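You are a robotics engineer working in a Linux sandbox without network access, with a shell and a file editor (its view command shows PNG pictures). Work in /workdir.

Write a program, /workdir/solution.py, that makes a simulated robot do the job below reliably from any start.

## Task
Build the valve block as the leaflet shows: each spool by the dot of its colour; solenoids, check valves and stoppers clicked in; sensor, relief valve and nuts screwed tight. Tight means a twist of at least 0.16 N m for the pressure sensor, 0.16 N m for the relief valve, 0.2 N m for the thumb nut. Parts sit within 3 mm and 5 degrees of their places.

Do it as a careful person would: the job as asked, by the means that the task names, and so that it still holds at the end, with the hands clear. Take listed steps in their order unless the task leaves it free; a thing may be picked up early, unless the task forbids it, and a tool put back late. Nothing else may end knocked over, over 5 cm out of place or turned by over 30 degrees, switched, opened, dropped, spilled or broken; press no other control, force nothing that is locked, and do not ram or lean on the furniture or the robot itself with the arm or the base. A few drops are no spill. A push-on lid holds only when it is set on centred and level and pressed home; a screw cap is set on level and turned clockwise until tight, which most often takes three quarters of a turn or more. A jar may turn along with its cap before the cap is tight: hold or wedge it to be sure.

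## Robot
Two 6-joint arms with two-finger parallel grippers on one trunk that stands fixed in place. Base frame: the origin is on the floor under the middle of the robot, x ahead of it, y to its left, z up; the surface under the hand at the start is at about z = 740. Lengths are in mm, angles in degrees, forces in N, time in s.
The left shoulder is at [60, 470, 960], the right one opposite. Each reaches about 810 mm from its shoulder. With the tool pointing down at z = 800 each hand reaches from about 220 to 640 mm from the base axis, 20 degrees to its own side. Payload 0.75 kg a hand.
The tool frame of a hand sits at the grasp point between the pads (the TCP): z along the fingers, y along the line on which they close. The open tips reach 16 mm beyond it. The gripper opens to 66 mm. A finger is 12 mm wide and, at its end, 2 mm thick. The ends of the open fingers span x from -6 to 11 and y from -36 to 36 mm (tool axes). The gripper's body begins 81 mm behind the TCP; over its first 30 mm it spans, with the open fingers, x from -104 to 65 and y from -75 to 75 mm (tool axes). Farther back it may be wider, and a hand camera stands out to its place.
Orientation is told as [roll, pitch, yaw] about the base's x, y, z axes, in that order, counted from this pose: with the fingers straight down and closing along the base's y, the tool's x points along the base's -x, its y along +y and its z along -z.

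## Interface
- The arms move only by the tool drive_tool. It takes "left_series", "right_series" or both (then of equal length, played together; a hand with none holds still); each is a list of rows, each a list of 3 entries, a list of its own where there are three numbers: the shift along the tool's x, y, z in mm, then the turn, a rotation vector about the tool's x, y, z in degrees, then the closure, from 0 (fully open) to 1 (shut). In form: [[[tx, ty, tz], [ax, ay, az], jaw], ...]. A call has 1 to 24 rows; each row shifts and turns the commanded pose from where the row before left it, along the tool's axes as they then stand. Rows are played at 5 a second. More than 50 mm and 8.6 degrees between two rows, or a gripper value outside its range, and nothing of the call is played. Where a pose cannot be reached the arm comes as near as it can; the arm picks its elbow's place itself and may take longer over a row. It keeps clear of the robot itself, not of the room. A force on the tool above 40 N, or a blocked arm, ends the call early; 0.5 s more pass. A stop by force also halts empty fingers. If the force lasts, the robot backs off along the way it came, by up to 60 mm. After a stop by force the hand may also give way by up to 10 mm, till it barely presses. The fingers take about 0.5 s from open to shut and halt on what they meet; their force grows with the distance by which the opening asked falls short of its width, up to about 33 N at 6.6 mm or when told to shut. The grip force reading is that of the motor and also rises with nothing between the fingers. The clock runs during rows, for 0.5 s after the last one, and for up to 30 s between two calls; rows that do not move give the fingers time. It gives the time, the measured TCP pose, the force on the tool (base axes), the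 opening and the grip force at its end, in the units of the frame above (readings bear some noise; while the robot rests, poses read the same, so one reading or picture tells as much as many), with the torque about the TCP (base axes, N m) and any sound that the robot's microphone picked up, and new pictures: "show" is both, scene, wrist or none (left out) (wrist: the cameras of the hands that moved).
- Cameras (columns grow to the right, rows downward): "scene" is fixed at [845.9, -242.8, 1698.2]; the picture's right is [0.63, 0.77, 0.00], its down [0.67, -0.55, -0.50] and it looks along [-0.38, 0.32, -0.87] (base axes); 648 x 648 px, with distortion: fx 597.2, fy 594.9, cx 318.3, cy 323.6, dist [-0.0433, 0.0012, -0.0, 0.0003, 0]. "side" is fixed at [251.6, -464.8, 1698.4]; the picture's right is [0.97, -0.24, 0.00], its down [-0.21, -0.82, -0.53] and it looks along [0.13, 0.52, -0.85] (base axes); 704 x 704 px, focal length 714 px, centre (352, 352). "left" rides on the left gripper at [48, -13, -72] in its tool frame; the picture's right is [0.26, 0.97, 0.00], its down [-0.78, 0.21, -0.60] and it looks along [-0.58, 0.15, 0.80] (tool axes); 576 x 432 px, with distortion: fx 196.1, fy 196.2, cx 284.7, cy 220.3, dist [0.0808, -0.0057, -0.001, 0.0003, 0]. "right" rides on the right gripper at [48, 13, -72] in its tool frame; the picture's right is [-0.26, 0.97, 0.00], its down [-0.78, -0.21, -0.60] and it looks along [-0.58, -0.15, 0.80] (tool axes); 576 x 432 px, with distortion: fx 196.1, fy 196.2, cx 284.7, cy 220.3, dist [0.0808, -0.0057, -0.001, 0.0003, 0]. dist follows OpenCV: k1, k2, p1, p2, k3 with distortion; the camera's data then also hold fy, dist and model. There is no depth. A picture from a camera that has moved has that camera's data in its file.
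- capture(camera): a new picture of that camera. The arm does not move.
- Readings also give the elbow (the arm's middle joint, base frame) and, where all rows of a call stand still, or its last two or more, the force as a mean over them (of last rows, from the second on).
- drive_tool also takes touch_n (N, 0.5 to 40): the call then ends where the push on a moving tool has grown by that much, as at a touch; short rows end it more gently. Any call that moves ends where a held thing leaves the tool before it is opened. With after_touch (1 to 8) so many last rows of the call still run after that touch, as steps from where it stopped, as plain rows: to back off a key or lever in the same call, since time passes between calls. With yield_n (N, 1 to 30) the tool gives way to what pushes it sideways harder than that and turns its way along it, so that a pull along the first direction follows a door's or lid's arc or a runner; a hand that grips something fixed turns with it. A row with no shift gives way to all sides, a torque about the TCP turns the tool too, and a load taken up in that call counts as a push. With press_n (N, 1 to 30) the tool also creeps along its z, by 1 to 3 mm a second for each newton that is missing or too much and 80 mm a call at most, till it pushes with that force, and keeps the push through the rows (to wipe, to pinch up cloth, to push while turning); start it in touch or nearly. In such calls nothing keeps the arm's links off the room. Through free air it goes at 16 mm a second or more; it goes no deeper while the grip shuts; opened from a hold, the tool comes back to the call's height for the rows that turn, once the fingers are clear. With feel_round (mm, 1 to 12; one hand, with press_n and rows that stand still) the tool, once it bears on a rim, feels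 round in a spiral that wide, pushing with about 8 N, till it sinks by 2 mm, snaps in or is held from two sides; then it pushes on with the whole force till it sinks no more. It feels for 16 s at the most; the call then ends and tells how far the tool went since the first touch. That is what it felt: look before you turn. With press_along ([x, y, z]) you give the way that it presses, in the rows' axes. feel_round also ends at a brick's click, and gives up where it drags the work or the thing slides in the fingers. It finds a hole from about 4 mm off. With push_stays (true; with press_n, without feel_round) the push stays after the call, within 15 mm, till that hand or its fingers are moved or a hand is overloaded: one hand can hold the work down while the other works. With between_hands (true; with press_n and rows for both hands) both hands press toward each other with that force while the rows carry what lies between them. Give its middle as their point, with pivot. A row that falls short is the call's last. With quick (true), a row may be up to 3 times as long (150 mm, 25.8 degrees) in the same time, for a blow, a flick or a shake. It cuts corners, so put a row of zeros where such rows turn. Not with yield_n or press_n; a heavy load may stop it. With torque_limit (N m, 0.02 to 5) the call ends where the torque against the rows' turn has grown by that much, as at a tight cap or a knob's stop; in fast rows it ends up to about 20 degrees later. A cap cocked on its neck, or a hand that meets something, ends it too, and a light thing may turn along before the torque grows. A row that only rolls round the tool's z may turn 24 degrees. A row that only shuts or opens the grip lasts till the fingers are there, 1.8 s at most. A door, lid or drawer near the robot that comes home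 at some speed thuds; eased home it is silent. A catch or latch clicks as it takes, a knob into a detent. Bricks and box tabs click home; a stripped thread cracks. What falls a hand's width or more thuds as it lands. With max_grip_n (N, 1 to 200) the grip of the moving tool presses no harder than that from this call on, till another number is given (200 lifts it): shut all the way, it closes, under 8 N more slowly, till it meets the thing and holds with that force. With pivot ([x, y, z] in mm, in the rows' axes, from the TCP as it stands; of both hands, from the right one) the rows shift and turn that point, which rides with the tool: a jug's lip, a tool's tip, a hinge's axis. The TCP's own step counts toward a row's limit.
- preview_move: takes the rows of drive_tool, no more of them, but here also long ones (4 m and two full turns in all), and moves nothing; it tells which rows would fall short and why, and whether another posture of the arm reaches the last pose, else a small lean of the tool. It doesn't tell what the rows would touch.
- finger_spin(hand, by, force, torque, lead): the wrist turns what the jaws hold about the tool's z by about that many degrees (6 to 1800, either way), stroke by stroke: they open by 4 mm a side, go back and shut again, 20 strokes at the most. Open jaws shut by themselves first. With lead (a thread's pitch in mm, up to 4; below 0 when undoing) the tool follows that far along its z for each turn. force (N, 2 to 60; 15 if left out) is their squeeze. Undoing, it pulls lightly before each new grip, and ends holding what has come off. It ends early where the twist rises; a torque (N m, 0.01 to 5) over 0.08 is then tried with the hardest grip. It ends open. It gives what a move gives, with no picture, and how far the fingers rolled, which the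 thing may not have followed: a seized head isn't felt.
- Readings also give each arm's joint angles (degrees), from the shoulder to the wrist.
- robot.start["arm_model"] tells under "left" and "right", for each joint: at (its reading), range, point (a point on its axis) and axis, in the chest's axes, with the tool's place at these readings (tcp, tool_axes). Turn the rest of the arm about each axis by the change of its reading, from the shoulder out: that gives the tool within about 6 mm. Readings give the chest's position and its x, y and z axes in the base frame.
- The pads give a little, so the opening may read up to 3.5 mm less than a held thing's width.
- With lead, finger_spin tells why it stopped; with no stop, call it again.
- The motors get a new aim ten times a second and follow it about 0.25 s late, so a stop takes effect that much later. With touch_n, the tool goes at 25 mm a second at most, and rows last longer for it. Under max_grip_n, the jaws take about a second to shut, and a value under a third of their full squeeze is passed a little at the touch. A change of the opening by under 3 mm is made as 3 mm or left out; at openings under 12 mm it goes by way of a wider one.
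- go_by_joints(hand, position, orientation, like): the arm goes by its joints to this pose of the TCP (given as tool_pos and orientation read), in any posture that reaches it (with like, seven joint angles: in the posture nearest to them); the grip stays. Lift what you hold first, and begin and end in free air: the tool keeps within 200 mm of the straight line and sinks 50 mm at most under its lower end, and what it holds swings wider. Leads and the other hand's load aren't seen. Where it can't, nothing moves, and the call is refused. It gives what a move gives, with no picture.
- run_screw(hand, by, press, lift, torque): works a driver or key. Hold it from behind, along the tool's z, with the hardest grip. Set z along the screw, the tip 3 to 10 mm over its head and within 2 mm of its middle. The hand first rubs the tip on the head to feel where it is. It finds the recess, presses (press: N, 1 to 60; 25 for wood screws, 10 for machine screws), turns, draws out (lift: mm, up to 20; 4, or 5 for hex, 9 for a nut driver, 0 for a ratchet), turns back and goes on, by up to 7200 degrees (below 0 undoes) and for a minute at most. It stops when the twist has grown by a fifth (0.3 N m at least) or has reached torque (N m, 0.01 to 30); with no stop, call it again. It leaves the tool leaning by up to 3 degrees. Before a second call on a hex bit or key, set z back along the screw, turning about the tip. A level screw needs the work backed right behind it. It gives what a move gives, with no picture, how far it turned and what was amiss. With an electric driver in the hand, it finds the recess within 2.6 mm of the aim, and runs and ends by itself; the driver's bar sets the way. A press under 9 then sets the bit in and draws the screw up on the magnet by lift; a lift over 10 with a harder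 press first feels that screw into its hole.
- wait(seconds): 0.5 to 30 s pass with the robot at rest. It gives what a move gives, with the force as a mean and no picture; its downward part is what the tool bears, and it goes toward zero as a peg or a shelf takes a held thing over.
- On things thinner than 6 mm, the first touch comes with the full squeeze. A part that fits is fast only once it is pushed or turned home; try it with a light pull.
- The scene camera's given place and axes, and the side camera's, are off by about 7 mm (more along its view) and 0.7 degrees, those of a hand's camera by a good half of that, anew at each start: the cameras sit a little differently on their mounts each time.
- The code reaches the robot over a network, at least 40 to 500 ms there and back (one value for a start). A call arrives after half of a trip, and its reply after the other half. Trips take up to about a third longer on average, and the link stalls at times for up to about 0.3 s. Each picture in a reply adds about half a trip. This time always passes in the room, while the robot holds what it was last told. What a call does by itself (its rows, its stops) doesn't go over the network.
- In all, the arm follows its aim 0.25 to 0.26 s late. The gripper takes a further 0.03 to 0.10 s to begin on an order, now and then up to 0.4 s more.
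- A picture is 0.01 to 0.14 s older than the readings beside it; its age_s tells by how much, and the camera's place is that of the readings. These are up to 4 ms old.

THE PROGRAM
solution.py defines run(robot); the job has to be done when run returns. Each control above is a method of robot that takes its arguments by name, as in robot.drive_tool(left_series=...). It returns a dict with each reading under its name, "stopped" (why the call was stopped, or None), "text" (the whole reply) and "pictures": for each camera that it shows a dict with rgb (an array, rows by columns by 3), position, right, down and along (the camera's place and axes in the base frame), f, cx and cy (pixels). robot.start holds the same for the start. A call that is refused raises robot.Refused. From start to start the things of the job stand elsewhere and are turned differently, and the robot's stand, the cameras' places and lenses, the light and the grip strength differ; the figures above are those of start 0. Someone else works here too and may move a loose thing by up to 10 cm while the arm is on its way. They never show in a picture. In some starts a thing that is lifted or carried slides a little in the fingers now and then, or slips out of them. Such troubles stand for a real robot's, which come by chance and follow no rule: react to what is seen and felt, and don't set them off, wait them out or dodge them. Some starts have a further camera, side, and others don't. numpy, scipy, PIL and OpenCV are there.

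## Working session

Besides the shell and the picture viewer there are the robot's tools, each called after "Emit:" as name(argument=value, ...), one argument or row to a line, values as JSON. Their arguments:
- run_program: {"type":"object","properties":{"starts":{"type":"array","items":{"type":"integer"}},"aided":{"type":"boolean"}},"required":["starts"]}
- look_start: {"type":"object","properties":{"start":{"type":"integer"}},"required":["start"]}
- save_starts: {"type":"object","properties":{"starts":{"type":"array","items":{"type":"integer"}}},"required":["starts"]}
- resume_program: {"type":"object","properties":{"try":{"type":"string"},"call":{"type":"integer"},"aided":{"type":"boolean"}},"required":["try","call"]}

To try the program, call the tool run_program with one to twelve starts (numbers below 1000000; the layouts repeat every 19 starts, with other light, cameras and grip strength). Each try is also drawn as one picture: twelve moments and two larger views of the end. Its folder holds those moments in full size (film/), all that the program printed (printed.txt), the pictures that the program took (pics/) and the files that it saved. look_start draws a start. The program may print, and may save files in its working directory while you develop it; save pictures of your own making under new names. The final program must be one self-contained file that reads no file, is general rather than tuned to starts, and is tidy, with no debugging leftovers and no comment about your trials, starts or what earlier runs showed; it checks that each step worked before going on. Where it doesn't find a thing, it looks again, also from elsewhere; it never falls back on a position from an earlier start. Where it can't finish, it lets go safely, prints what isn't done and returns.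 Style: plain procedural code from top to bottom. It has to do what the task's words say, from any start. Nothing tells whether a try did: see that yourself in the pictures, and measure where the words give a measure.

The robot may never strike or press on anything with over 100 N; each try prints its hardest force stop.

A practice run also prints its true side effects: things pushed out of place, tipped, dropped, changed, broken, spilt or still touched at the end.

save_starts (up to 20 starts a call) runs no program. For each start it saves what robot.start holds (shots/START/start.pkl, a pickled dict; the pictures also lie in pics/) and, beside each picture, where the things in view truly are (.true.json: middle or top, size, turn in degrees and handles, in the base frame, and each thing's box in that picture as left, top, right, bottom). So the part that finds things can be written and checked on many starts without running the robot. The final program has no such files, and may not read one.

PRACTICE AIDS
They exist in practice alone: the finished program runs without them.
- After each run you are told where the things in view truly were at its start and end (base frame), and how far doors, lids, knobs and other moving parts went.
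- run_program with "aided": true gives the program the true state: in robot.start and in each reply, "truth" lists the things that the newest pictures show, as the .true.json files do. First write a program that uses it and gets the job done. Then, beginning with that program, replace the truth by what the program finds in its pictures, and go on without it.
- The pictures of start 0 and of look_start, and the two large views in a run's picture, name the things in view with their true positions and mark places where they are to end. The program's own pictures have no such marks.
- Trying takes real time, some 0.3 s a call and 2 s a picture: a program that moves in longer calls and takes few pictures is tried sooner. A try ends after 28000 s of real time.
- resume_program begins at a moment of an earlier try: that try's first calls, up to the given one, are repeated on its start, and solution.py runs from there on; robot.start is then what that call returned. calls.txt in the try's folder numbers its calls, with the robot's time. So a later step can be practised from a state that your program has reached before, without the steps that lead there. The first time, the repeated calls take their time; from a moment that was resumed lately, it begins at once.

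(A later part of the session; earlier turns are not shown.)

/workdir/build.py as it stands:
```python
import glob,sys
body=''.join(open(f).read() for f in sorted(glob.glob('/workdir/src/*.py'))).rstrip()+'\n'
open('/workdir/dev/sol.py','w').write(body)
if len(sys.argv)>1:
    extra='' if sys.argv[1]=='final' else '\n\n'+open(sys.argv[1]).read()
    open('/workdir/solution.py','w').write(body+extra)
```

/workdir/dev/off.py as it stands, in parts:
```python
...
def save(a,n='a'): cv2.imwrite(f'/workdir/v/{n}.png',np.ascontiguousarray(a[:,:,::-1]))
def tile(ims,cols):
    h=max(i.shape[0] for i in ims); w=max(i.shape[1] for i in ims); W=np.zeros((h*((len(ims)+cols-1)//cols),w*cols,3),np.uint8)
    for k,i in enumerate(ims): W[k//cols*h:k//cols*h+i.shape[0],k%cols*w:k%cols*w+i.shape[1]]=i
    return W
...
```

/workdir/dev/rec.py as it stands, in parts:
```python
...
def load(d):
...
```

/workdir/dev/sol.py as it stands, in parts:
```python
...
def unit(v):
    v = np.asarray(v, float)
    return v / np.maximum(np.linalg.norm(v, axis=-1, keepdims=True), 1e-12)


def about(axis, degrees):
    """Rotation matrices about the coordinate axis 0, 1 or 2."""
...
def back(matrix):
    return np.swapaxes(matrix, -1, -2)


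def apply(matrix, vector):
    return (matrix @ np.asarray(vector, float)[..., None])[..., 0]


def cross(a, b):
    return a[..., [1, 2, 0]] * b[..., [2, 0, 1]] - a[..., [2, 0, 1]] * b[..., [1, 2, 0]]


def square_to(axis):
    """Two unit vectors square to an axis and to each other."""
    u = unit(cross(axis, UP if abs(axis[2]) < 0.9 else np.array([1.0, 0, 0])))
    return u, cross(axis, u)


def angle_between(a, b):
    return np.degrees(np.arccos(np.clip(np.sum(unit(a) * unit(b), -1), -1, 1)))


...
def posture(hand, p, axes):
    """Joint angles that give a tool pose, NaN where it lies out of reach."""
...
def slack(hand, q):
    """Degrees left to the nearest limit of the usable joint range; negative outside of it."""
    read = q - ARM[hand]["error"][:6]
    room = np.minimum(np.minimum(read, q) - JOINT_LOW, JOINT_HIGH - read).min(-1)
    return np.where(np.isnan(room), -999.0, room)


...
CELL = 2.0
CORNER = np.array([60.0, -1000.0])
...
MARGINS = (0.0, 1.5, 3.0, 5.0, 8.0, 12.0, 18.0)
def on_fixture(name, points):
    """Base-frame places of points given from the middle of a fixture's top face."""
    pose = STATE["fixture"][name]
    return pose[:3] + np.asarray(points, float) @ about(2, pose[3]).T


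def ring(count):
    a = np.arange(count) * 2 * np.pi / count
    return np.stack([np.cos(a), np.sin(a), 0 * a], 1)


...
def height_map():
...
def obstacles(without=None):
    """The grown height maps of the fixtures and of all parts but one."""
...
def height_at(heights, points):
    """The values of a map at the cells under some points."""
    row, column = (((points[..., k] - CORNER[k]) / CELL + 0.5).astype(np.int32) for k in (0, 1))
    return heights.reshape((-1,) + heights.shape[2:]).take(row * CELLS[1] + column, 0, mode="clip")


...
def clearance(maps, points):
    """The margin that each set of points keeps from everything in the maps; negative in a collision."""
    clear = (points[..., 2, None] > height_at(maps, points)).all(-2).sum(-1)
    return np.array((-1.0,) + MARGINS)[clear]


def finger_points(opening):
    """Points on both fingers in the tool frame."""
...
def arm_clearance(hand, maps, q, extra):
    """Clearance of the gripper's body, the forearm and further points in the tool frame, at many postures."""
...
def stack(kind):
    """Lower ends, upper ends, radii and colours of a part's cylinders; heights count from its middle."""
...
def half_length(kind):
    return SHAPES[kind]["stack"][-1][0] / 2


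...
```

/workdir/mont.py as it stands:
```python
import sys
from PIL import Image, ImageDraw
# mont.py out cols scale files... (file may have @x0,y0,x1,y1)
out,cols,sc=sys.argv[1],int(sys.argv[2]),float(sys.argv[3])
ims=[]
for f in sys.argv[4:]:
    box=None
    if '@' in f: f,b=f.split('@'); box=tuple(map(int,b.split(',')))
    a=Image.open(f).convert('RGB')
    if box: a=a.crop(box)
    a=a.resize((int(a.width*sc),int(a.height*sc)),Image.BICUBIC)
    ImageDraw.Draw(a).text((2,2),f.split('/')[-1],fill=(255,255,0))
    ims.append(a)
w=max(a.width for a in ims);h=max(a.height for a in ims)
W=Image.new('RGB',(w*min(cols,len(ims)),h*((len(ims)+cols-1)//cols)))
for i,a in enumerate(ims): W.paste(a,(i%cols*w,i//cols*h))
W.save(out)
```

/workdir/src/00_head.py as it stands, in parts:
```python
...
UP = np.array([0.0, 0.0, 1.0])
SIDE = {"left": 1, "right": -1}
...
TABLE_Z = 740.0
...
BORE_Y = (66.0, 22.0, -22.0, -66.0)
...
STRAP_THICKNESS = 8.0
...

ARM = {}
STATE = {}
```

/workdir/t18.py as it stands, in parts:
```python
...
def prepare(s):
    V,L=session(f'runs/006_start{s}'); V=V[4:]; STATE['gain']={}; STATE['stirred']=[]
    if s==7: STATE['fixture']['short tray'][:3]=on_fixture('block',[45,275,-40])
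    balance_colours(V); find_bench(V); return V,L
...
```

```bash
cd /workdir && grep -n "press\|shove\|homed\|truth\|grip\|in hand" runs/013_start0/log.txt | cut -c1-230 | head -70; grep -n "stroke\|^\[[0-9|]*\]     " runs/012_start0/log.txt | cut -c1-170 | tail -32
```

```text
3:[11|352]   homed [-0.43  0.92  0.43 -0.06 -0.09  0.06] [-0.28  0.39  0.25 -0.33 -0.28 -0.51  0.23  1.93  0.95 -0.   -0.14  0.34]
4:[13|356] grip 13.4 32.9 [-0.64  1.69 -0.2   0.21  0.05  0.15]
5:[13|356] in hand [ 5.87  1.75 16.36] [-0.38 -0.   -0.93] planned [ 5.34  0.   16.79] [-0.37  0.   -0.93]
8:[28|383]   homed [-0.55 -0.4   0.36  0.15 -0.05 -0.12] [-0.26  0.8   0.12 -0.06 -0.02 -0.38  0.25  2.5   0.86  0.16  0.23  0.29]
9:[29|384]   truth [(array([ 0.11,  0.65, -2.53]), 1)]
10:[30|385]   shove 0 [ 0.04 -0.63 -1.08 -0.17 -0.11  0.01] F [ 0.  -1.2  1. ] T [-0.02  0.05  0.01] w 13.4 None 
11:[31|386]   shove 0 [ 0.04 -0.28 -2.06 -0.02 -0.14 -0.  ] F [-0.6 -0.8  1.6] T [-0.03  0.03  0.  ] w 13.4 None 
12:[32|387]   shove 4 [-0.01 -0.69 -6.32 -0.37  0.06  0.03] F [-2.8 -4.4  5.4] T [-0.02  0.01  0.01] w 13.4 None 
13:[33|388]   shove 4 [ 0.19  0.02 -6.87  0.   -0.1   0.01] F [-0.9 -1.5 12.7] T [-0.1   0.02  0.01] w 13.4 None 
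14:[34|390]   shove 8 [ 0.16 -0.07 -7.17  0.   -0.1  -0.04] F [-1.3 -2.4 15.1] T [-0.12  0.03  0.02] w 13.4 None 
15:[35|391]   shove 12 [ 0.3  -0.18 -7.16  0.04 -0.23 -0.  ] F [-1.2 -1.9 17.8] T [-0.02  0.05  0.02] w 13.4 None 
16:[36|392]   shove 16 [ 0.12 -0.42 -7.7  -0.18 -0.11  0.  ] F [-0.9 -1.7 19.7] T [-0.02 -0.01  0.04] w 13.4 None {'heard': 'snap'}
21:[45|410]   homed [-0.23 -0.2   0.71  0.1  -0.04  0.07] [-0.33  0.56  0.2   0.1  -0.25 -0.41  0.17  2.1   0.66  0.35  0.01  0.06]
22:[47|414] grip 15.7 32.9 [ 0.54  0.64  2.31  0.12 -0.28 -0.1 ]
23:[47|414] in hand [ 9.01  0.31 18.84] [-0.79  0.   -0.62] planned [10.88  0.   17.16] [-0.79  0.   -0.62]
26:[61|440]   homed [ 0.07  0.59  0.23  0.03 -0.05  0.21] [-0.24 -0.43 -0.13  0.1  -0.29 -0.61  0.22  1.18  0.22  0.77  0.16  0.1 ]
27:[62|441]   truth []
28:[63|442]   shove 0 [ 0.31  2.15  2.97  0.53 -0.17  0.29] F [ 0.5 -0.6  1.1] T [0.03 0.   0.02] w 0.0 None 
29:[64|443]   shove 4 [-1.47 -0.95 -5.99 -0.23  0.38  0.24] F [0.7 0.2 0.7] T [-0.07  0.02 -0.01] w 0.0 None 
30:[65|444]   shove 4 [ -1.69  -2.55 -16.67  -0.62   0.53   0.12] F [-0.6 -2.5  2.3] T [0.03 0.05 0.01] w 0.0 None 
31:[66|445]   shove 4 [ -0.19  -0.31 -19.43  -0.27  -0.1    0.32] F [-1.4 -3.7  7.7] T [-0.01  0.01 -0.02] w 0.0 None 
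32:[67|446]   shove 4 [ -0.19  -0.32 -19.48  -0.21  -0.07   0.28] F [-1.7  0.   4.3] T [-0.05 -0.01 -0.05] w 0.0 None 
33:[68|448]   shove 8 [ -0.08  -0.2  -19.43  -0.21  -0.23   0.43] F [-1.   0.2  9.5] T [-0.09 -0.03 -0.08] w 0.0 None 
34:[69|449]   shove 12 [ -0.13  -0.24 -19.46  -0.23  -0.21   0.44] F [-1.1 -0.7 11.4] T [-0.01  0.01 -0.02] w 0.0 None 
35:[70|450]   shove 16 [ -0.08  -0.29 -19.46  -0.39  -0.28   0.58] F [ 0.8  2.  15. ] T [-0.05 -0.14 -0.04] w 0.0 None 
36:[71|451]   shove 20 [  0.1   -0.36 -19.28  -0.44  -0.43   0.54] F [ 0.5  0.1 19.6] T [-0.08 -0.14 -0.09] w 0.0 None 
37:[72|452]   shove 24 [  0.15  -0.36 -19.28  -0.51  -0.45   0.63] F [ 0.2  0.3 24.2] T [ 0.01 -0.09  0.03] w 0.0 None 
38:[73|453]   shove 28 [  0.2   -0.32 -19.2   -0.55  -0.5    0.67] F [ 0.   1.  28.3] T [-0.03 -0.08 -0.06] w 0.0 None 
39:[74|454]   shove 32 [  0.29  -0.28 -19.12  -0.6   -0.55   0.76] F [ 0.8  2.  31.7] T [-0.06 -0.13 -0.12] w 0.0 None 
40:[75|455]   shove 36 [  0.29  -0.53 -19.3   -0.56  -0.59   0.68] F [ 0.4  1.3 37. ] T [-0.02 -0.06 -0.01] w 0.0 None 
45:[85|484]   homed [-0.15  0.58 -0.45  0.05  0.23  0.06] [-0.1   0.47  0.41 -0.4  -0.1  -0.33  0.39  2.19  1.14  0.02 -0.    0.56]
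46:[87|487] grip 13.7 32.7 [ 1.15 -0.26  0.64 -0.15 -0.04  0.01]
47:[87|487] in hand [ 6.72 -1.16 16.82] [-0.5   0.   -0.86] planned [ 6.12  0.   16.41] [-0.5   0.   -0.87]
50:[96|505]   homed [ 0.06  0.41  0.4  -0.03 -0.3  -0.04] [-0.32  0.51 -0.28  0.1  -0.08 -0.62  0.38  1.93  1.02  0.77  0.4   0.27]
51:[97|506]   truth [(array([-0.11,  0.56, -2.06]), 2)]
106:[179|586]     720 [ 0.13 -0.61 -0.64 -0.3  -0.05  0.45] Fz 5.3 Tz 0.07 w 25.5 None 
107:[180|588]     750 [ 0.12 -0.73 -0.41 -0.26  0.    0.15] Fz 0.3 Tz 0.05 w 25.5 None 
109:[184|596] stroke 5 25.5 [ 0.83 -0.16  2.47  0.02 -0.19 -0.01] [51.79 57.95 37.79 -0.16 84.16 76.8 ]
110:[185|597]     780 [ 0.96 -0.28  2.04 -0.07 -0.28  0.22] Fz 9.1 Tz 0.07 w 25.5 None 
111:[186|599]     810 [ 0.78 -0.59  2.   -0.18 -0.22  0.16] Fz -0.2 Tz 0.07 w 25.5 None 
112:[187|600]     840 [ 0.48 -0.73  1.65 -0.23 -0.16  0.2 ] Fz 2.0 Tz 0.11 w 25.5 None 
113:[188|602]     870 [ 0.09 -0.7   1.71 -0.26 -0.05  0.18] Fz 0.1 Tz 0.08 w 25.5 None 
114:[189|603]     900 [-0.19 -0.5   1.36 -0.21  0.04  0.54] Fz 0.7 Tz 0.11 w 25.5 None 
116:[193|611] stroke 6 25.5 [-0.16 -0.46 -3.26  0.21  0.06 -0.28] [51.86 58.53 37.97 -0.09 83.7  76.59]
117:[194|613]     930 [ 0.46 -0.19 -3.13  0.03 -0.09 -0.01] Fz 9.1 Tz 0.07 w 25.5 None 
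118:[195|614]     960 [ 0.47 -0.32 -3.25 -0.11 -0.21 -0.01] Fz 4.7 Tz 0.02 w 25.5 None 
119:[196|616]     990 [ 0.47 -0.31 -3.52  0.01 -0.08  0.  ] Fz 0.7 Tz 0.06 w 25.2 None 
120:[197|618]     1020 [ 0.37 -0.21 -3.54 -0.06 -0.11  0.09] Fz 0.0 Tz 0.09 w 25.2 None 
121:[198|619]     1050 [ 0.34 -0.12 -3.62 -0.01 -0.03  0.3 ] Fz 0.6 Tz 0.04 w 25.2 None 
123:[202|628] stroke 7 25.5 [ 0.18 -0.2   4.04 -0.08 -0.06 -0.29] [51.79 57.79 38.08  0.   84.03 76.49]
124:[203|629]     1080 [ 0.34 -0.34  4.   -0.12 -0.05  0.92] Fz -0.2 Tz 0.43 w 25.5 None 
125:[204|630]     1110 [ 1.61 -1.12  4.16 -0.52 -0.21  0.92] Fz 0.3 Tz 0.34 w 25.8 None 
126:[205|632]     1140 [ 0.91 -1.69  4.06 -0.49 -0.2   0.35] Fz 0.3 Tz 0.18 w 25.5 None 
127:[206|634]     1170 [ 0.35 -0.39  4.   -0.17 -0.05  0.87] Fz 0.1 Tz 0.40 w 25.5 None 
128:[207|635]     1200 [-0.63 -1.56  4.01 -0.28 -0.03  0.63] Fz 2.7 Tz 0.37 w 25.8 None 
130:[211|643] stroke 8 25.5 [-0.01 -0.43 -1.01  0.11 -0.07  0.01] [51.86 58.26 38.14 -0.12 83.65 76.89]
131:[212|644]     1230 [ 1.17 -0.21 -1.65 -0.12 -0.06  0.84] Fz 4.6 Tz 0.41 w 25.5 None 
132:[213|646]     1260 [ 1.32 -0.71 -2.36 -0.3  -0.07  1.04] Fz -1.6 Tz 0.35 w 25.8 None 
133:[214|648]     1290 [ 0.88 -1.64 -2.71 -0.49 -0.21  0.28] Fz 6.1 Tz 0.19 w 25.5 None 
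134:[215|649]     1320 [ 0.12  0.2  -3.61 -0.05 -0.06  0.9 ] Fz -4.3 Tz 0.38 w 25.5 None 
135:[216|651]     1350 [-0.28 -1.05 -3.87 -0.45  0.07  0.94] Fz 6.0 Tz 0.42 w 25.8 None 
137:[220|659] stroke 9 25.5 [ 0.81 -0.23  1.21  0.05 -0.05  0.01] [51.77 58.37 38.04 -0.07 83.59 76.79]
138:[221|660]     1380 [ 1.46 -0.16  0.25 -0.12 -0.1   1.  ] Fz 1.9 Tz 0.41 w 25.5 None 
139:[222|662]     1410 [ 1.64 -0.97 -0.68 -0.48 -0.25  0.81] Fz 2.2 Tz 0.37 w 25.8 None 
140:[223|663]     1440 [ 0.39 -0.81 -1.08 -0.35 -0.05  0.44] Fz 7.4 Tz 0.19 w 25.5 None 
141:[224|665]     1470 [ 0.31 -1.03 -0.87 -0.33 -0.07  0.81] Fz 0.1 Tz 0.45 w 25.5 None 
142:[225|666]     1500 [ 1.97  2.01 -0.59  0.18 -0.05  0.6 ] Fz 1.0 Tz 0.16 w 25.5 None 
```

```bash
cd /workdir && python3 - <<'E'
import re
s=open('src/00_head.py').read()
s=s.replace('''
ARM = {}
STATE = {}
''','''# Where a part is gripped: height over its lower end, depth along the tool's z, and its thickness there.
GRIPS = {"red spool": (41.5, 9.5, 13), "blue spool": (41.5, 9.5, 13), "solenoid": (38, 5, 28), "strap": (108, 9, 30),
         "nut": (20, 7, 26), "strainer": (40, 9, 9), "sensor": (39, 6, 24), "relief valve": (50, 6, 27),
         "check valve": (26, 9.5, 17), "stopper": (18, 9.5, 14.4)}
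# How a part goes in, by the height of its lower end over the block's top:
# where it meets its hole, where it is let go, and where it ends.
FITS = {"red spool": (0, -28, -37), "blue spool": (0, -28, -37), "solenoid": (0, -9, -9), "strap": (62, 41, 40),
        "nut": (62, 58, 48), "strainer": (0, -24, -36.5), "sensor": (10, -3, -8), "relief valve": (0, -15.5, -20),
        "check valve": (0, -18, -18), "stopper": (0, -10, -10)}

ARM = {}
STATE = {}
''')
open('src/00_head.py','w').write(s)
E
cat > src/50_plan.py <<'E'


# ---------------------------------------------------------------- planning the grasps

# A grasp is the angle between the part's axis and the tool, and by how much the part lies nearer to the fingertips than usual.
GRASPS = np.array([(lean, less) for less in (0.0, 3.0) for lean in np.arange(-180, 180, 7.5)])
CRAMPED = np.array([np.inf, 7.0, 4.0, 2.0, 0.7, 0.0, 0.0, 0.0])
HOVER = 45.0
REGRASP_COST = 9.0


def held_as(kind, grasp):
    """A part's pose in the tool frame under some grasps."""
    height, depth, _ = GRIPS[kind]
    axis = about(1, -grasp[..., 0]) @ -UP
    centre = np.array([3.5, 0, depth]) + UP * grasp[..., 1:] * (depth < 9.2)
    return {"kind": kind, "p": centre - (height - half_length(kind)) * axis, "axis": axis}


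def tool_for(held, p, axis, closing):
    """The tool pose that puts a held part at a place and along an axis, with the fingers closing along a line."""
    closing = unit(closing - axis * (closing * axis).sum(-1, keepdims=True))
    across = np.array([0.0, 1, 0]) + 0 * held["axis"]
    axes = (np.stack([axis + 0 * closing, closing, cross(axis + 0 * closing, closing)], -1)
            @ np.stack([held["axis"], across, cross(held["axis"], across)], -2))
    return p - apply(axes, held["p"]), axes


def way_in(axes):
    """The steepest line along which the open fingers pass by what lies between them."""
    return unit(UP - axes[..., 1] * axes[..., 2:, 1])


def closings(kind, axis):
    """The lines along which the fingers may close on a part."""
    rolls = np.arange(0, 360, 10.0)
    if abs(axis[2]) < 0.7:
        rolls = np.add.outer([0.0, 180.0], [0.0] if kind == "strap" else [0.0, -10, 10, -20, 20, -30, 30]).ravel()
    u, v = square_to(axis)
    return np.outer(np.cos(np.radians(rolls)), u) + np.outer(np.sin(np.radians(rolls)), v)


def approach_opening(kind):
    return GRIPS[kind][2] + 9.0


def tool_cost(hand, p, axes, rise, opening, maps=None, floor=TABLE_Z):
    """How awkward tool poses are that are reached from above: infinite where they can't be had."""
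    q = posture(hand, p, axes)
    room = np.minimum(slack(hand, q), slack(hand, posture(hand, p + way_in(axes) * rise, axes)))
    cost = np.where(room > 2, np.maximum(16 - room, 0) / 4 + np.abs(q[:, 3]) / 70 + np.abs(q[:, 5]) / 250
                    + (angle_between(axes[:, :, 2], -UP) / 35) ** 2 + np.abs(axes[:, 2, 1]) * 6, np.inf)
    good = np.nonzero(room > 2)[0]
    if maps is not None and len(good):
        fingers = (p[good, None] + finger_points(opening).reshape(-1, 3) @ back(axes[good])).astype(np.float32)
        free = (fingers[..., 2] > height_at(maps, fingers)[..., 0] - 0.8).all(1)
        fingers[..., 2] = np.maximum(fingers[..., 2], floor + 9.5)
        margin = np.where(free, np.maximum(clearance(maps, fingers), 0), -1)
        margin[free] = np.minimum(margin[free], arm_clearance(hand, maps, q[good[free]], np.zeros((0, 3))) * 0.5 if free.any() else 0)
        cost[good] += CRAMPED[np.searchsorted(MARGINS, margin, side="right")]
    return cost


def grasp_costs(kind, places, axis, rise, maps=None, grasps=slice(None)):
    """For a part at some places: the cost of each grasp by each hand, and the line on which the fingers then close."""
    lines, wanted = closings(kind, axis), np.zeros(len(GRASPS), bool)
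    wanted[grasps] = True
    shift, axes = tool_for(held_as(kind, GRASPS[:, None]), np.zeros(3), axis, lines[None])
    upright = np.nonzero((axes[..., 2, 2] < -0.5) & wanted[:, None])
    p = (places[:, None] + shift[upright]).reshape(-1, 3)
    axes = np.tile(axes[upright], (len(places), 1, 1))
    costs = np.full((len(places), 2, len(GRASPS), len(lines)), np.inf)
    floor = max(height_at(STATE["heights"], places[0] + ring(4) * 4).min(), TABLE_Z) if kind != "strap" else TABLE_Z
    for k, hand in enumerate(SIDE):
        cost = tool_cost(hand, p, axes, rise, approach_opening(kind), maps, floor)
        costs[:, k][:, upright[0], upright[1]] = cost.reshape(len(places), -1)
    return costs.min(-1) + GRASPS[:, 1] / 4, lines[costs.argmin(-1)]


def seat_at(seat, height):
    """The middle of a part that stands over its seat with its lower end at some height over the block's top."""
    return seat["p"] + UP * (height - FITS[seat["kind"]][2])


def seat_costs(seat, maps):
    meets, let_go, _ = FITS[seat["kind"]]
    costs, lines = grasp_costs(seat["kind"], seat_at(seat, let_go)[None], seat["axis"], meets - let_go + 28, maps)
    return costs[0], lines[0]


def free_places(kind, maps, near):
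    """Places on the mat with room for a part and the fingers, the nearest to a point first."""
    low, high = STATE["bench"]
    grid = np.stack(np.meshgrid(np.arange(low[0] + 55, high[0] - 55, 14), np.arange(low[1] + 55, high[1] - 55, 14), [TABLE_Z]), -1)
    grid = grid.reshape(-1, 3)
    around = np.vstack([ring(8) * 14, ring(12) * (half_length(kind) + 8)]) + UP * 9.5
    grid = grid[clearance(maps, grid[:, None] + around) >= MARGINS[-1]]
    places = []
    for place in grid[np.argsort(np.linalg.norm(grid[:, :2] - near[:2], axis=1))]:
        if len(places) < 45 and all(np.linalg.norm(place - other) > 50 for other in places):
            places.append(place)
    return np.array(places).reshape(-1, 3)


def stations(kind, maps, near):
    """Poses in which a part can be put down to be gripped anew, with a first guess at the costs of the grasps there."""
    places, poses, costs = free_places(kind, maps, near), [], []
    lying = max(stack(kind)[2])
    for axis in ([UP] if kind != "check valve" else []) + list(ring(12)) if len(places) else []:
        middles = places + UP * (half_length(kind) if axis[2] else lying)
        poses += [{"kind": kind, "p": p, "axis": axis} for p in middles]
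        costs.append(grasp_costs(kind, middles, axis, HOVER)[0] + 1.5)
    return poses, np.concatenate(costs + [np.zeros((0, 2, len(GRASPS)))])


def plan_move(part, seats, detours):
    """The next move of a part toward one of some seats: cost, hand, grasp, where it goes, the closing lines at both ends."""
    kind, maps = part["kind"], obstacles(part)
    source, source_lines = (a[0] for a in grasp_costs(kind, part["p"][None], part["axis"], HOVER, maps))
    source = source + part.get("failed", 0)
    ends = list(seats)
    costs, lines = (list(column) for column in zip(*(seat_costs(seat, maps) for seat in seats)))
    costs, onward = np.array(costs), np.zeros(len(seats))
    if detours and kind != "strap":
        poses, guessed = stations(kind, maps, (part["p"] + seats[0]["p"]) / 2)
        ends, lines, costs = ends + poses, lines + [None] * len(poses), np.concatenate([costs, guessed])
        onward = np.append(onward, np.full(len(poses), np.inf))
    for _ in range(60):
        chain, rests = [], [onward]
        for _ in range(2 * (len(ends) > len(seats))):
            holding = (costs + rests[-1][:, None, None]).min(0)
            rests.append(np.minimum(onward, (costs + holding).min((1, 2)) + REGRASP_COST))
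        total, start = None, source
        for rest in rests[::-1]:
            options = start + costs + rest[:, None, None]
            chain.append(np.unravel_index(options.argmin(), options.shape))
            total, start = options.min() if total is None else total, costs[chain[-1][0]]
            if chain[-1][0] < len(seats):
                break
        vague = [end for end, _, _ in chain if lines[end] is None]
        if not vague or not np.isfinite(total):
            break
        for end in vague:
            costs[end], lines[end] = (a[0] for a in grasp_costs(kind, ends[end]["p"][None], ends[end]["axis"], HOVER, maps))
    end, hand, grasp = chain[0]
    if not np.isfinite(total) or lines[end] is None:
        return {"cost": np.inf}
    return {"cost": total, "part": part, "hand": list(SIDE)[hand], "grasp": grasp, "end": ends[end], "seated": end < len(seats),
            "closing": source_lines[hand, grasp], "end closing": lines[end][hand, grasp], "chain": chain}


def best_move(parts, seats):
    """The best move of any of some parts; by way of the table only where the straight moves are awkward."""
    moves = [plan_move(part, seats, False) for part in parts]
    if min(move["cost"] for move in moves) > REGRASP_COST + 9:
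        moves += [plan_move(part, seats, True) for part in parts]
    return min(moves, key=lambda move: move["cost"])


def seat(kind, x, y):
    """A part as it is to sit in the block."""
    half = STRAP_THICKNESS / 2 if kind == "strap" else half_length(kind)
    axis = about(2, STATE["fixture"]["block"][3])[:, 1] if kind == "strap" else UP
    return {"kind": kind, "p": on_fixture("block", [x, y, FITS[kind][2] + half]), "axis": axis}
E
cat > t24.py <<'E'
from dev.off import *
def order():
    return [('red spool',[(22,66),(22,-22)]),('blue spool',[(22,22),(22,-66)]),('solenoid',[(22,y) for y in BORE_Y]),('strap',[(22,0)]),('nut',[(22,96),(22,-96)]),('strainer',[(-28,90)]),('sensor',[(-28,90)]),('relief valve',[(-28,-90)]),('check valve',[(-28,54),(-28,-54)]),('stopper',[(-28,18),(-28,-18)])]
from t18 import prepare
for s in map(int,sys.argv[1:]):
    V,L=prepare(s); P=pickle.load(open(f'runs/006_start{s}/parts.pkl','rb')); STATE['loose']=P; STATE['fitted']=[]
    st=[p for p in P if p['kind']=='strap'][0]; STATE['rest']=np.append(st['p']-UP*4,STATE['fixture']['block'][3]); STATE['heights']=height_map()
    for p in P:
        if p['kind'] in('stopper',) and p['axis'][2]<-.9: p['axis']=UP
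    out=[]; t0=time.time()
    for kind,xy in order():
        seats=[seat(kind,*a) for a in xy]
        for k in range(12):
            parts=[p for p in STATE['loose'] if p['kind']==kind]
            if not parts or not seats: break
            m=best_move(parts,seats)
            if not np.isfinite(m['cost']): out.append('FAIL %s %s'%(kind,[(p['p'].round().tolist(),p['axis'].round(1).tolist()) for p in parts])); break
            out.append('%s %s%.0f%s %.0f%s'%(kind[:4],m['hand'][0],GRASPS[m['grasp']][0],'*'*int(GRASPS[m['grasp']][1]>0),m['cost'],'' if m['seated'] else '>(%d,%d,%s)'%(*m['end']['p'][:2],'up' if m['end']['axis'][2] else 'ly')))
            STATE['loose']=[p for p in STATE['loose'] if p is not m['part']]
            if m['seated']: STATE['fitted'].append(m['end']); seats=[a for a in seats if a is not m['end']]
            else: STATE['loose'].append(m['end'])
    print(s,STATE['fixture']['block'][:2].round(),'%.0fs'%(time.time()-t0),' | '.join(out))
E
python3 build.py && (python3 t24.py 0 1 2 3 4 5 > o1.txt 2>&1 & python3 t24.py 6 7 8 9 10 11 > o2.txt 2>&1; wait); cat o1.txt o2.txt
```

```text
0 [449. 101.] 11s red  l-8 0 | red  l0 1 | blue l0 0 | blue l-15 0 | sole l-52 5 | sole l52 7 | sole l120 21>(279,424,ly) | sole l-52 7 | sole l-120 27>(279,-149,ly) | sole r-60 7 | stra l90 0 | nut l-22 1 | nut r90 15>(279,-9,ly) | nut l45 5 | stra l8 3 | sens r-105 17>(307,-23,ly) | sens l60 6 | reli r-15 1 | chec l52 7 | chec r-52 13 | stop r-22 5 | FAIL stopper [([547.0, 54.0, 749.0], [0.0, 0.0, 1.0])]
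1 [502.  46.] 11s red  l-15 2 | red  l30 2 | blue l-15 2 | sole l-90* 21>(385,432,ly) | sole l-60 5 | sole l-90* 22>(385,460,ly) | sole l-60 5 | FAIL solenoid [([607.0, 28.0, 755.0], [0.7, -0.7, -0.0])] | stra l68 3 | nut r-52 6 | nut l60 6 | stra r-45* 10 | sens l60* 12 | reli r-15 1 | chec r45 9 | FAIL check valve [([586.0, 42.0, 754.0], [-0.0, 0.0, 1.0])] | stop r-30 3 | FAIL stopper [([664.0, -98.0, 749.0], [0.9, -0.3, -0.3])]
2 [442. -97.] 12s red  r-8 0 | red  r-30 4 | blue r-22 1 | blue l0 10>(300,57,up) | blue r-15 1 | sole l45 8 | sole l52 11 | sole r-112 20>(342,-488,ly) | sole r-52 6 | FAIL solenoid [([552.0, -39.0, 755.0], [-0.5, -0.9, 0.1])] | stra r-90 0 | nut r-60 8 | nut r52 7 | stra r8 1 | sens r60* 19 | reli r0 0 | chec r-60 10 | FAIL check valve [([370.0, -249.0, 749.0], [0.1, 1.0, 0.1])] | stop r0 0 | stop r-82 15>(286,-362,ly) | stop r-60 6
3 [501. 156.] 9s red  l0 0 | red  l-8 1 | blue l0 0 | blue l15 1 | sole l-45 5 | sole l-60* 9 | sole r-60* 12 | sole l-128 34>(299,72,ly) | sole l60 10 | stra l90 0 | nut r-38 5 | nut l60* 13 | stra l-15 1 | sens l120* 25>(285,478,ly) | sens l-52 5 | reli r-30 3 | chec l52 8 | FAIL check valve [([469.0, -10.0, 749.0], [0.3, -1.0, 0.0])] | FAIL stopper [([588.0, 38.0, 750.0], [1.0, -0.1, -0.2]), ([644.0, 32.0, 751.0], [1.0, -0.1, -0.0])]
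4 [ 403. -146.] 11s red  r-8 0 | blue r-8 0 | blue l0 9>(247,8,up) | blue r0 0 | sole l-52 6 | sole l-60 15 | sole r-105* 24>(275,-313,ly) | sole r-60 6 | FAIL solenoid [([529.0, 83.0, 755.0], [-0.6, -0.8, 0.1])] | stra r-90 0 | nut r52 13 | nut r60* 13 | stra r-22 2 | sens r-60* 12 | reli r60 6 | FAIL check valve [([380.0, -408.0, 749.0], [-0.2, -1.0, 0.0]), ([385.0, -473.0, 749.0], [-0.1, -1.0, 0.0])] | stop r8 1 | stop r22 2
5 [446. 199.] 19s red  l0 0 | red  l8 0 | blue l0 0 | blue l0 1 | sole l-52 8 | sole l-90 16>(368,578,ly) | sole l-52 5 | sole l105 20>(284,466,ly) | sole l52* 13 | sole l-98 23>(298,-9,ly) | sole r-52 9 | stra l90 0 | nut r-52 5 | nut r90 15>(298,-9,ly) | nut l45 5 | stra l15 4 | sens l52* 18 | reli l-120 27>(368,-23,ly) | reli r45 7 | chec l-38 7 | FAIL check valve [([422.0, 31.0, 749.0], [0.4, 0.9, 0.0])] | stop l0 0 | stop r-38 15>(340,74,up) | stop l0 0
6 [448.  94.] 9s red  l-8 0 | red  l0 0 | blue l0 0 | blue l-15 1 | sole l-52 6 | sole l52 7 | sole l-60* 14 | sole l98* 25>(272,-50,ly) | sole r52 6 | stra l90 0 | nut r-82 15>(286,-316,ly) | nut r-60 5 | nut r105 15>(272,-8,ly) | nut l45 5 | stra r52* 16 | sens r-52 7 | reli r60 8 | chec r-38 7 | FAIL check valve [([414.0, -220.0, 748.0], [0.7, 0.7, 0.0])] | stop r30 3 | stop r-30 6
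7 [500. -46.] 8s red  r-30 3 | red  l30 7 | blue l38 4 | blue l-52 10 | sole l-60 9 | sole r60 11 | sole l52* 12 | FAIL solenoid [([616.0, -7.0, 754.0], [0.7, -0.7, 0.0])] | stra r-112 3 | nut r-90 14>(345,-331,ly) | nut r-60 5 | FAIL nut [([476.0, -331.0, 753.0], [-0.3, -0.9, -0.3])] | stra r-30 3 | sens r-60 12 | reli r0 0 | chec r38 6 | chec r-60 7 | stop r-15 3 | stop r-22 4
8 [446. 100.] 10s red  l-8 0 | red  l0 0 | blue l0 0 | blue l15 1 | sole l-52 5 | sole l-90* 23>(361,338,ly) | sole l-60 5 | FAIL solenoid [([345.0, 214.0, 755.0], [0.1, -1.0, 0.1])] | stra l90 0 | nut r-15 1 | nut r105 25>(277,-11,ly) | nut l45 5 | stra r0 9>(277,-11,up) | stra l-8 0 | sens l60 7 | reli r-15 1 | chec l22 2 | chec r90 18>(277,-67,ly) | chec l60 9 | stop r-22 4 | FAIL stopper [([559.0, -217.0, 751.0], [-0.1, -1.0, -0.2])]
9 [494.  51.] 10s red  l-8 1 | red  l-22 2 | blue l-15 1 | blue l-30 3 | sole l-52 6 | sole l60 13 | sole l-120* 27>(409,367,ly) | sole l38* 8 | FAIL solenoid [([613.0, 258.0, 755.0], [0.0, 1.0, 0.0])] | stra l68 3 | nut r-15 1 | nut r-60 10 | stra r-45 9 | sens r52 10 | FAIL relief valve [([650.0, -99.0, 752.0], [0.2, 1.0, 0.1])] | chec r-22 2 | FAIL check valve [([466.0, -193.0, 749.0], [0.5, 0.9, 0.0])] | stop l-22 3 | stop r52 8
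10 [ 451. -198.] 18s red  r0 0 | red  r-22 1 | blue l0 9>(310,13,up) | blue r0 0 | blue l0 9>(296,13,up) | blue r0 0 | sole l52 10 | sole r-98 16>(380,-602,ly) | sole r52 6 | FAIL solenoid [([605.0, -129.0, 754.0], [-0.2, 1.0, 0.0]), ([713.0, 151.0, 753.0], [0.9, -0.4, -0.0])] | FAIL strap [([326.0, -198.0, 759.0], [-0.0, 1.0, 0.0])] | nut r60 9 | nut r-98 16>(282,0,ly) | nut l-52 6 | stra r-8 0 | FAIL sensor [([539.0, -86.0, 752.0], [-0.1, -1.0, 0.0])] | reli r0 0 | chec r0 0 | FAIL check valve [([409.0, -354.0, 748.0], [-0.8, 0.6, 0.0])] | stop r0 0 | stop r8 0
11 [445.  96.] 7s red  l-8 0 | red  l52 8 | blue l0 0 | blue l15 1 | sole l-60 6 | sole l-60 6 | sole l45 10 | sole l45 18>(270,392,up) | sole l15 1 | stra l90 0 | nut r-60 9 | nut r-98 16>(312,-13,ly) | nut l60 6 | stra l22 6 | FAIL sensor [([902.0, 87.0, 756.0], [0.7, 0.7, 0.2])] | reli r-15 1 | chec r52 10 | chec r52 16 | stop r-38 6 | stop r52 12
```

```bash
cd /workdir && python3 - <<'E'
s=open('t24.py').read()
s=s.replace("""out.append('FAIL %s %s'%(kind,[(p['p'].round().tolist(),p['axis'].round(1).tolist()) for p in parts])); break""","""diag(s,parts,seats); break""")
s=s.replace("for s in map(int","""def rng(c): return {h:[int(GRASPS[g][0]) for g in range(96) if np.isfinite(c[k,g]) and (g<48 or not np.isfinite(c[k,g-48]))] for k,h in enumerate('lr')}
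IM=[]
def diag(s,parts,seats):
    for p in parts:
        maps=obstacles(p); B=STATE['fixture']['block']
        print(' FAIL',s,p['kind'],(p['p']-B[:3]*[1,1,0]).round(),p['axis'].round(2),'src',rng(grasp_costs(p['kind'],p['p'][None],p['axis'],HOVER,maps)[0][0]),'ik',{k:(min(v),max(v),len(v)) for k,v in rng(grasp_costs(p['kind'],p['p'][None],p['axis'],HOVER)[0][0]).items() if v},'seat',[{k:(min(v),max(v)) for k,v in rng(seat_costs(a,maps)[0]).items() if v} for a in seats][:1])
        im=np.clip((obstacles()[...,0]-740)*2.5+40,0,255).astype(np.uint8); i,j=((p['p'][:2]-CORNER)/CELL).astype(int); im=np.pad(im,60)[i:i+120,j:j+120][::-1,::-1]
        im=cv2.resize(np.dstack([im]*3),None,fx=2,fy=2,interpolation=0); cv2.putText(im,'%d %s'%(s,p['kind']),(3,14),0,.5,(255,255,0)); IM.append(im)
for s in map(int""")
s=s.replace("' | '.join(out))","len(out))")+"save(tile(IM,6),'f'+sys.argv[1])\n"
open('t25.py','w').write(s)
E
(python3 t25.py 0 1 2 3 4 5 > o1.txt 2>&1 & python3 t25.py 6 7 8 9 10 11 > o2.txt 2>&1; wait); cat o1.txt o2.txt | cut -c1-330; python3 mont.py v/a.png 1 1 v/f0.png v/f6.png
```

```text
 FAIL 0 stopper [ 99. -48. 749.] [0. 0. 1.] src {'l': [], 'r': []} ik {'l': (-60, 60, 13), 'r': (45, 45, 1)} seat [{'l': (-60, 60), 'r': (-60, 60)}]
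0 [449. 101.] 13s 21
 FAIL 1 solenoid [104. -18. 755.] [ 0.68 -0.74 -0.  ] src {'l': [], 'r': []} ik {'l': (-142, 135, 3)} seat [{'l': (-60, 60), 'r': (-45, -37)}]
 FAIL 1 check valve [ 84.  -4. 754.] [-0.  0.  1.] src {'l': [], 'r': []} ik {'l': (-52, 52, 8)} seat [{'l': (-60, 60), 'r': (-60, 60)}]
 FAIL 1 stopper [ 162. -143.  749.] [ 0.91 -0.3  -0.3 ] src {'l': [], 'r': []} ik {} seat [{'l': (-60, 60), 'r': (-60, 60)}]
1 [502.  46.] 13s 15
 FAIL 2 solenoid [110.  58. 755.] [-0.45 -0.88  0.11] src {'l': [], 'r': []} ik {'r': (-67, 67, 12)} seat [{'l': (-60, 60), 'r': (-60, 60)}]
 FAIL 2 check valve [ -72. -152.  749.] [0.11 0.99 0.13] src {'l': [], 'r': []} ik {'r': (-135, 135, 32)} seat [{'l': (-60, 60), 'r': (-60, 60)}]
2 [442. -97.] 13s 19
 FAIL 3 check valve [ -31. -165.  749.] [ 0.27 -0.96  0.  ] src {'l': [], 'r': []} ik {'l': (-142, 142, 12), 'r': (-105, 105, 20)} seat [{'l': (-60, 60)}]
 FAIL 3 stopper [  87. -117.  750.] [ 0.97 -0.06 -0.22] src {'l': [], 'r': []} ik {'l': (-157, 157, 10)} seat [{'l': (-60, 60)}]
 FAIL 3 stopper [ 143. -123.  751.] [ 1.   -0.05 -0.  ] src {'l': [], 'r': []} ik {} seat [{'l': (-60, 60)}]
3 [501. 156.] 11s 17
 FAIL 4 solenoid [126. 229. 755.] [-0.59 -0.81  0.07] src {'l': [], 'r': []} ik {'l': (-135, 135, 25)} seat [{'l': (-52, 60), 'r': (-60, 60)}]
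 FAIL 4 check valve [ -23. -262.  749.] [-0.23 -0.97  0.  ] src {'l': [], 'r': []} ik {'r': (-142, 142, 31)} seat [{'r': (-60, 60)}]
 FAIL 4 check valve [ -18. -326.  749.] [-0.05 -1.    0.  ] src {'l': [], 'r': []} ik {'r': (-142, 142, 32)} seat [{'r': (-60, 60)}]
4 [ 403. -146.] 12s 16
 FAIL 5 check valve [ -24. -168.  749.] [0.39 0.92 0.  ] src {'l': [], 'r': []} ik {'l': (-120, 120, 26), 'r': (-142, 142, 12)} seat [{'l': (-60, 60)}]
5 [446. 199.] 18s 23
 FAIL 6 check valve [ -34. -314.  748.] [0.71 0.7  0.  ] src {'l': [], 'r': []} ik {'r': (-135, 135, 24)} seat [{'l': (-60, 60), 'r': (-60, 60)}]
6 [448.  94.] 11s 20
 FAIL 7 solenoid [116.  39. 754.] [ 0.67 -0.74  0.  ] src {'l': [], 'r': []} ik {} seat [{'l': (-60, 60), 'r': (-60, 60)}]
 FAIL 7 nut [ -24. -285.  753.] [-0.29 -0.91 -0.3 ] src {'l': [], 'r': []} ik {'r': (-165, 157, 31)} seat [{'l': (-60, 60), 'r': (-60, 60)}]
7 [500. -46.] 9s 17
 FAIL 8 solenoid [-102.  114.  755.] [ 0.11 -0.99  0.06] src {'l': [], 'r': []} ik {'l': (-142, 142, 32)} seat [{'l': (-60, 60), 'r': (-60, 60)}]
 FAIL 8 stopper [ 113. -317.  751.] [-0.1  -0.98 -0.2 ] src {'l': [], 'r': []} ik {'r': (-127, 127, 24)} seat [{'l': (-60, 60), 'r': (-60, 60)}]
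8 [446. 100.] 13s 19
 FAIL 9 solenoid [118. 207. 755.] [0.02 1.   0.  ] src {'l': [], 'r': []} ik {'l': (-120, 120, 24)} seat [{'l': (-60, 60), 'r': (-60, 60)}]
 FAIL 9 relief valve [ 155. -149.  752.] [0.22 0.96 0.14] src {'l': [], 'r': []} ik {'r': (112, 112, 1)} seat [{'l': (-60, 60), 'r': (-60, 60)}]
 FAIL 9 check valve [ -28. -244.  749.] [0.53 0.85 0.  ] src {'l': [], 'r': []} ik {'r': (-142, 142, 22)} seat [{'l': (-60, 60), 'r': (-60, 60)}]
9 [494.  51.] 11s 16
 FAIL 10 solenoid [154.  69. 754.] [-0.2   0.98  0.01] src {'l': [], 'r': []} ik {'r': (-142, 135, 19)} seat [{'r': (-60, 60)}]
 FAIL 10 solenoid [262. 349. 753.] [ 0.9  -0.44 -0.  ] src {'l': [], 'r': []} ik {} seat [{'r': (-60, 60)}]
 FAIL 10 strap [-125.   -1.  759.] [-0.  1.  0.] src {'l': [], 'r': []} ik {'r': (-142, 142, 32)} seat [{'r': (-142, 142)}]
 FAIL 10 sensor [ 87. 112. 752.] [-0.06 -1.    0.  ] src {'l': [], 'r': []} ik {'r': (-105, 97, 21)} seat [{'l': (-60, 60), 'r': (-60, 60)}]
 FAIL 10 check valve [ -42. -156.  748.] [-0.79  0.61  0.  ] src {'l': [], 'r': []} ik {'r': (-142, 142, 32)} seat [{'r': (-60, 60)}]
10 [ 451. -198.] 21s 17
 FAIL 11 sensor [457.  -9. 756.] [0.66 0.71 0.24] src {'l': [], 'r': []} ik {} seat [{'l': (-60, 60), 'r': (-60, 52)}]
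11 [445.  96.] 8s 19
```

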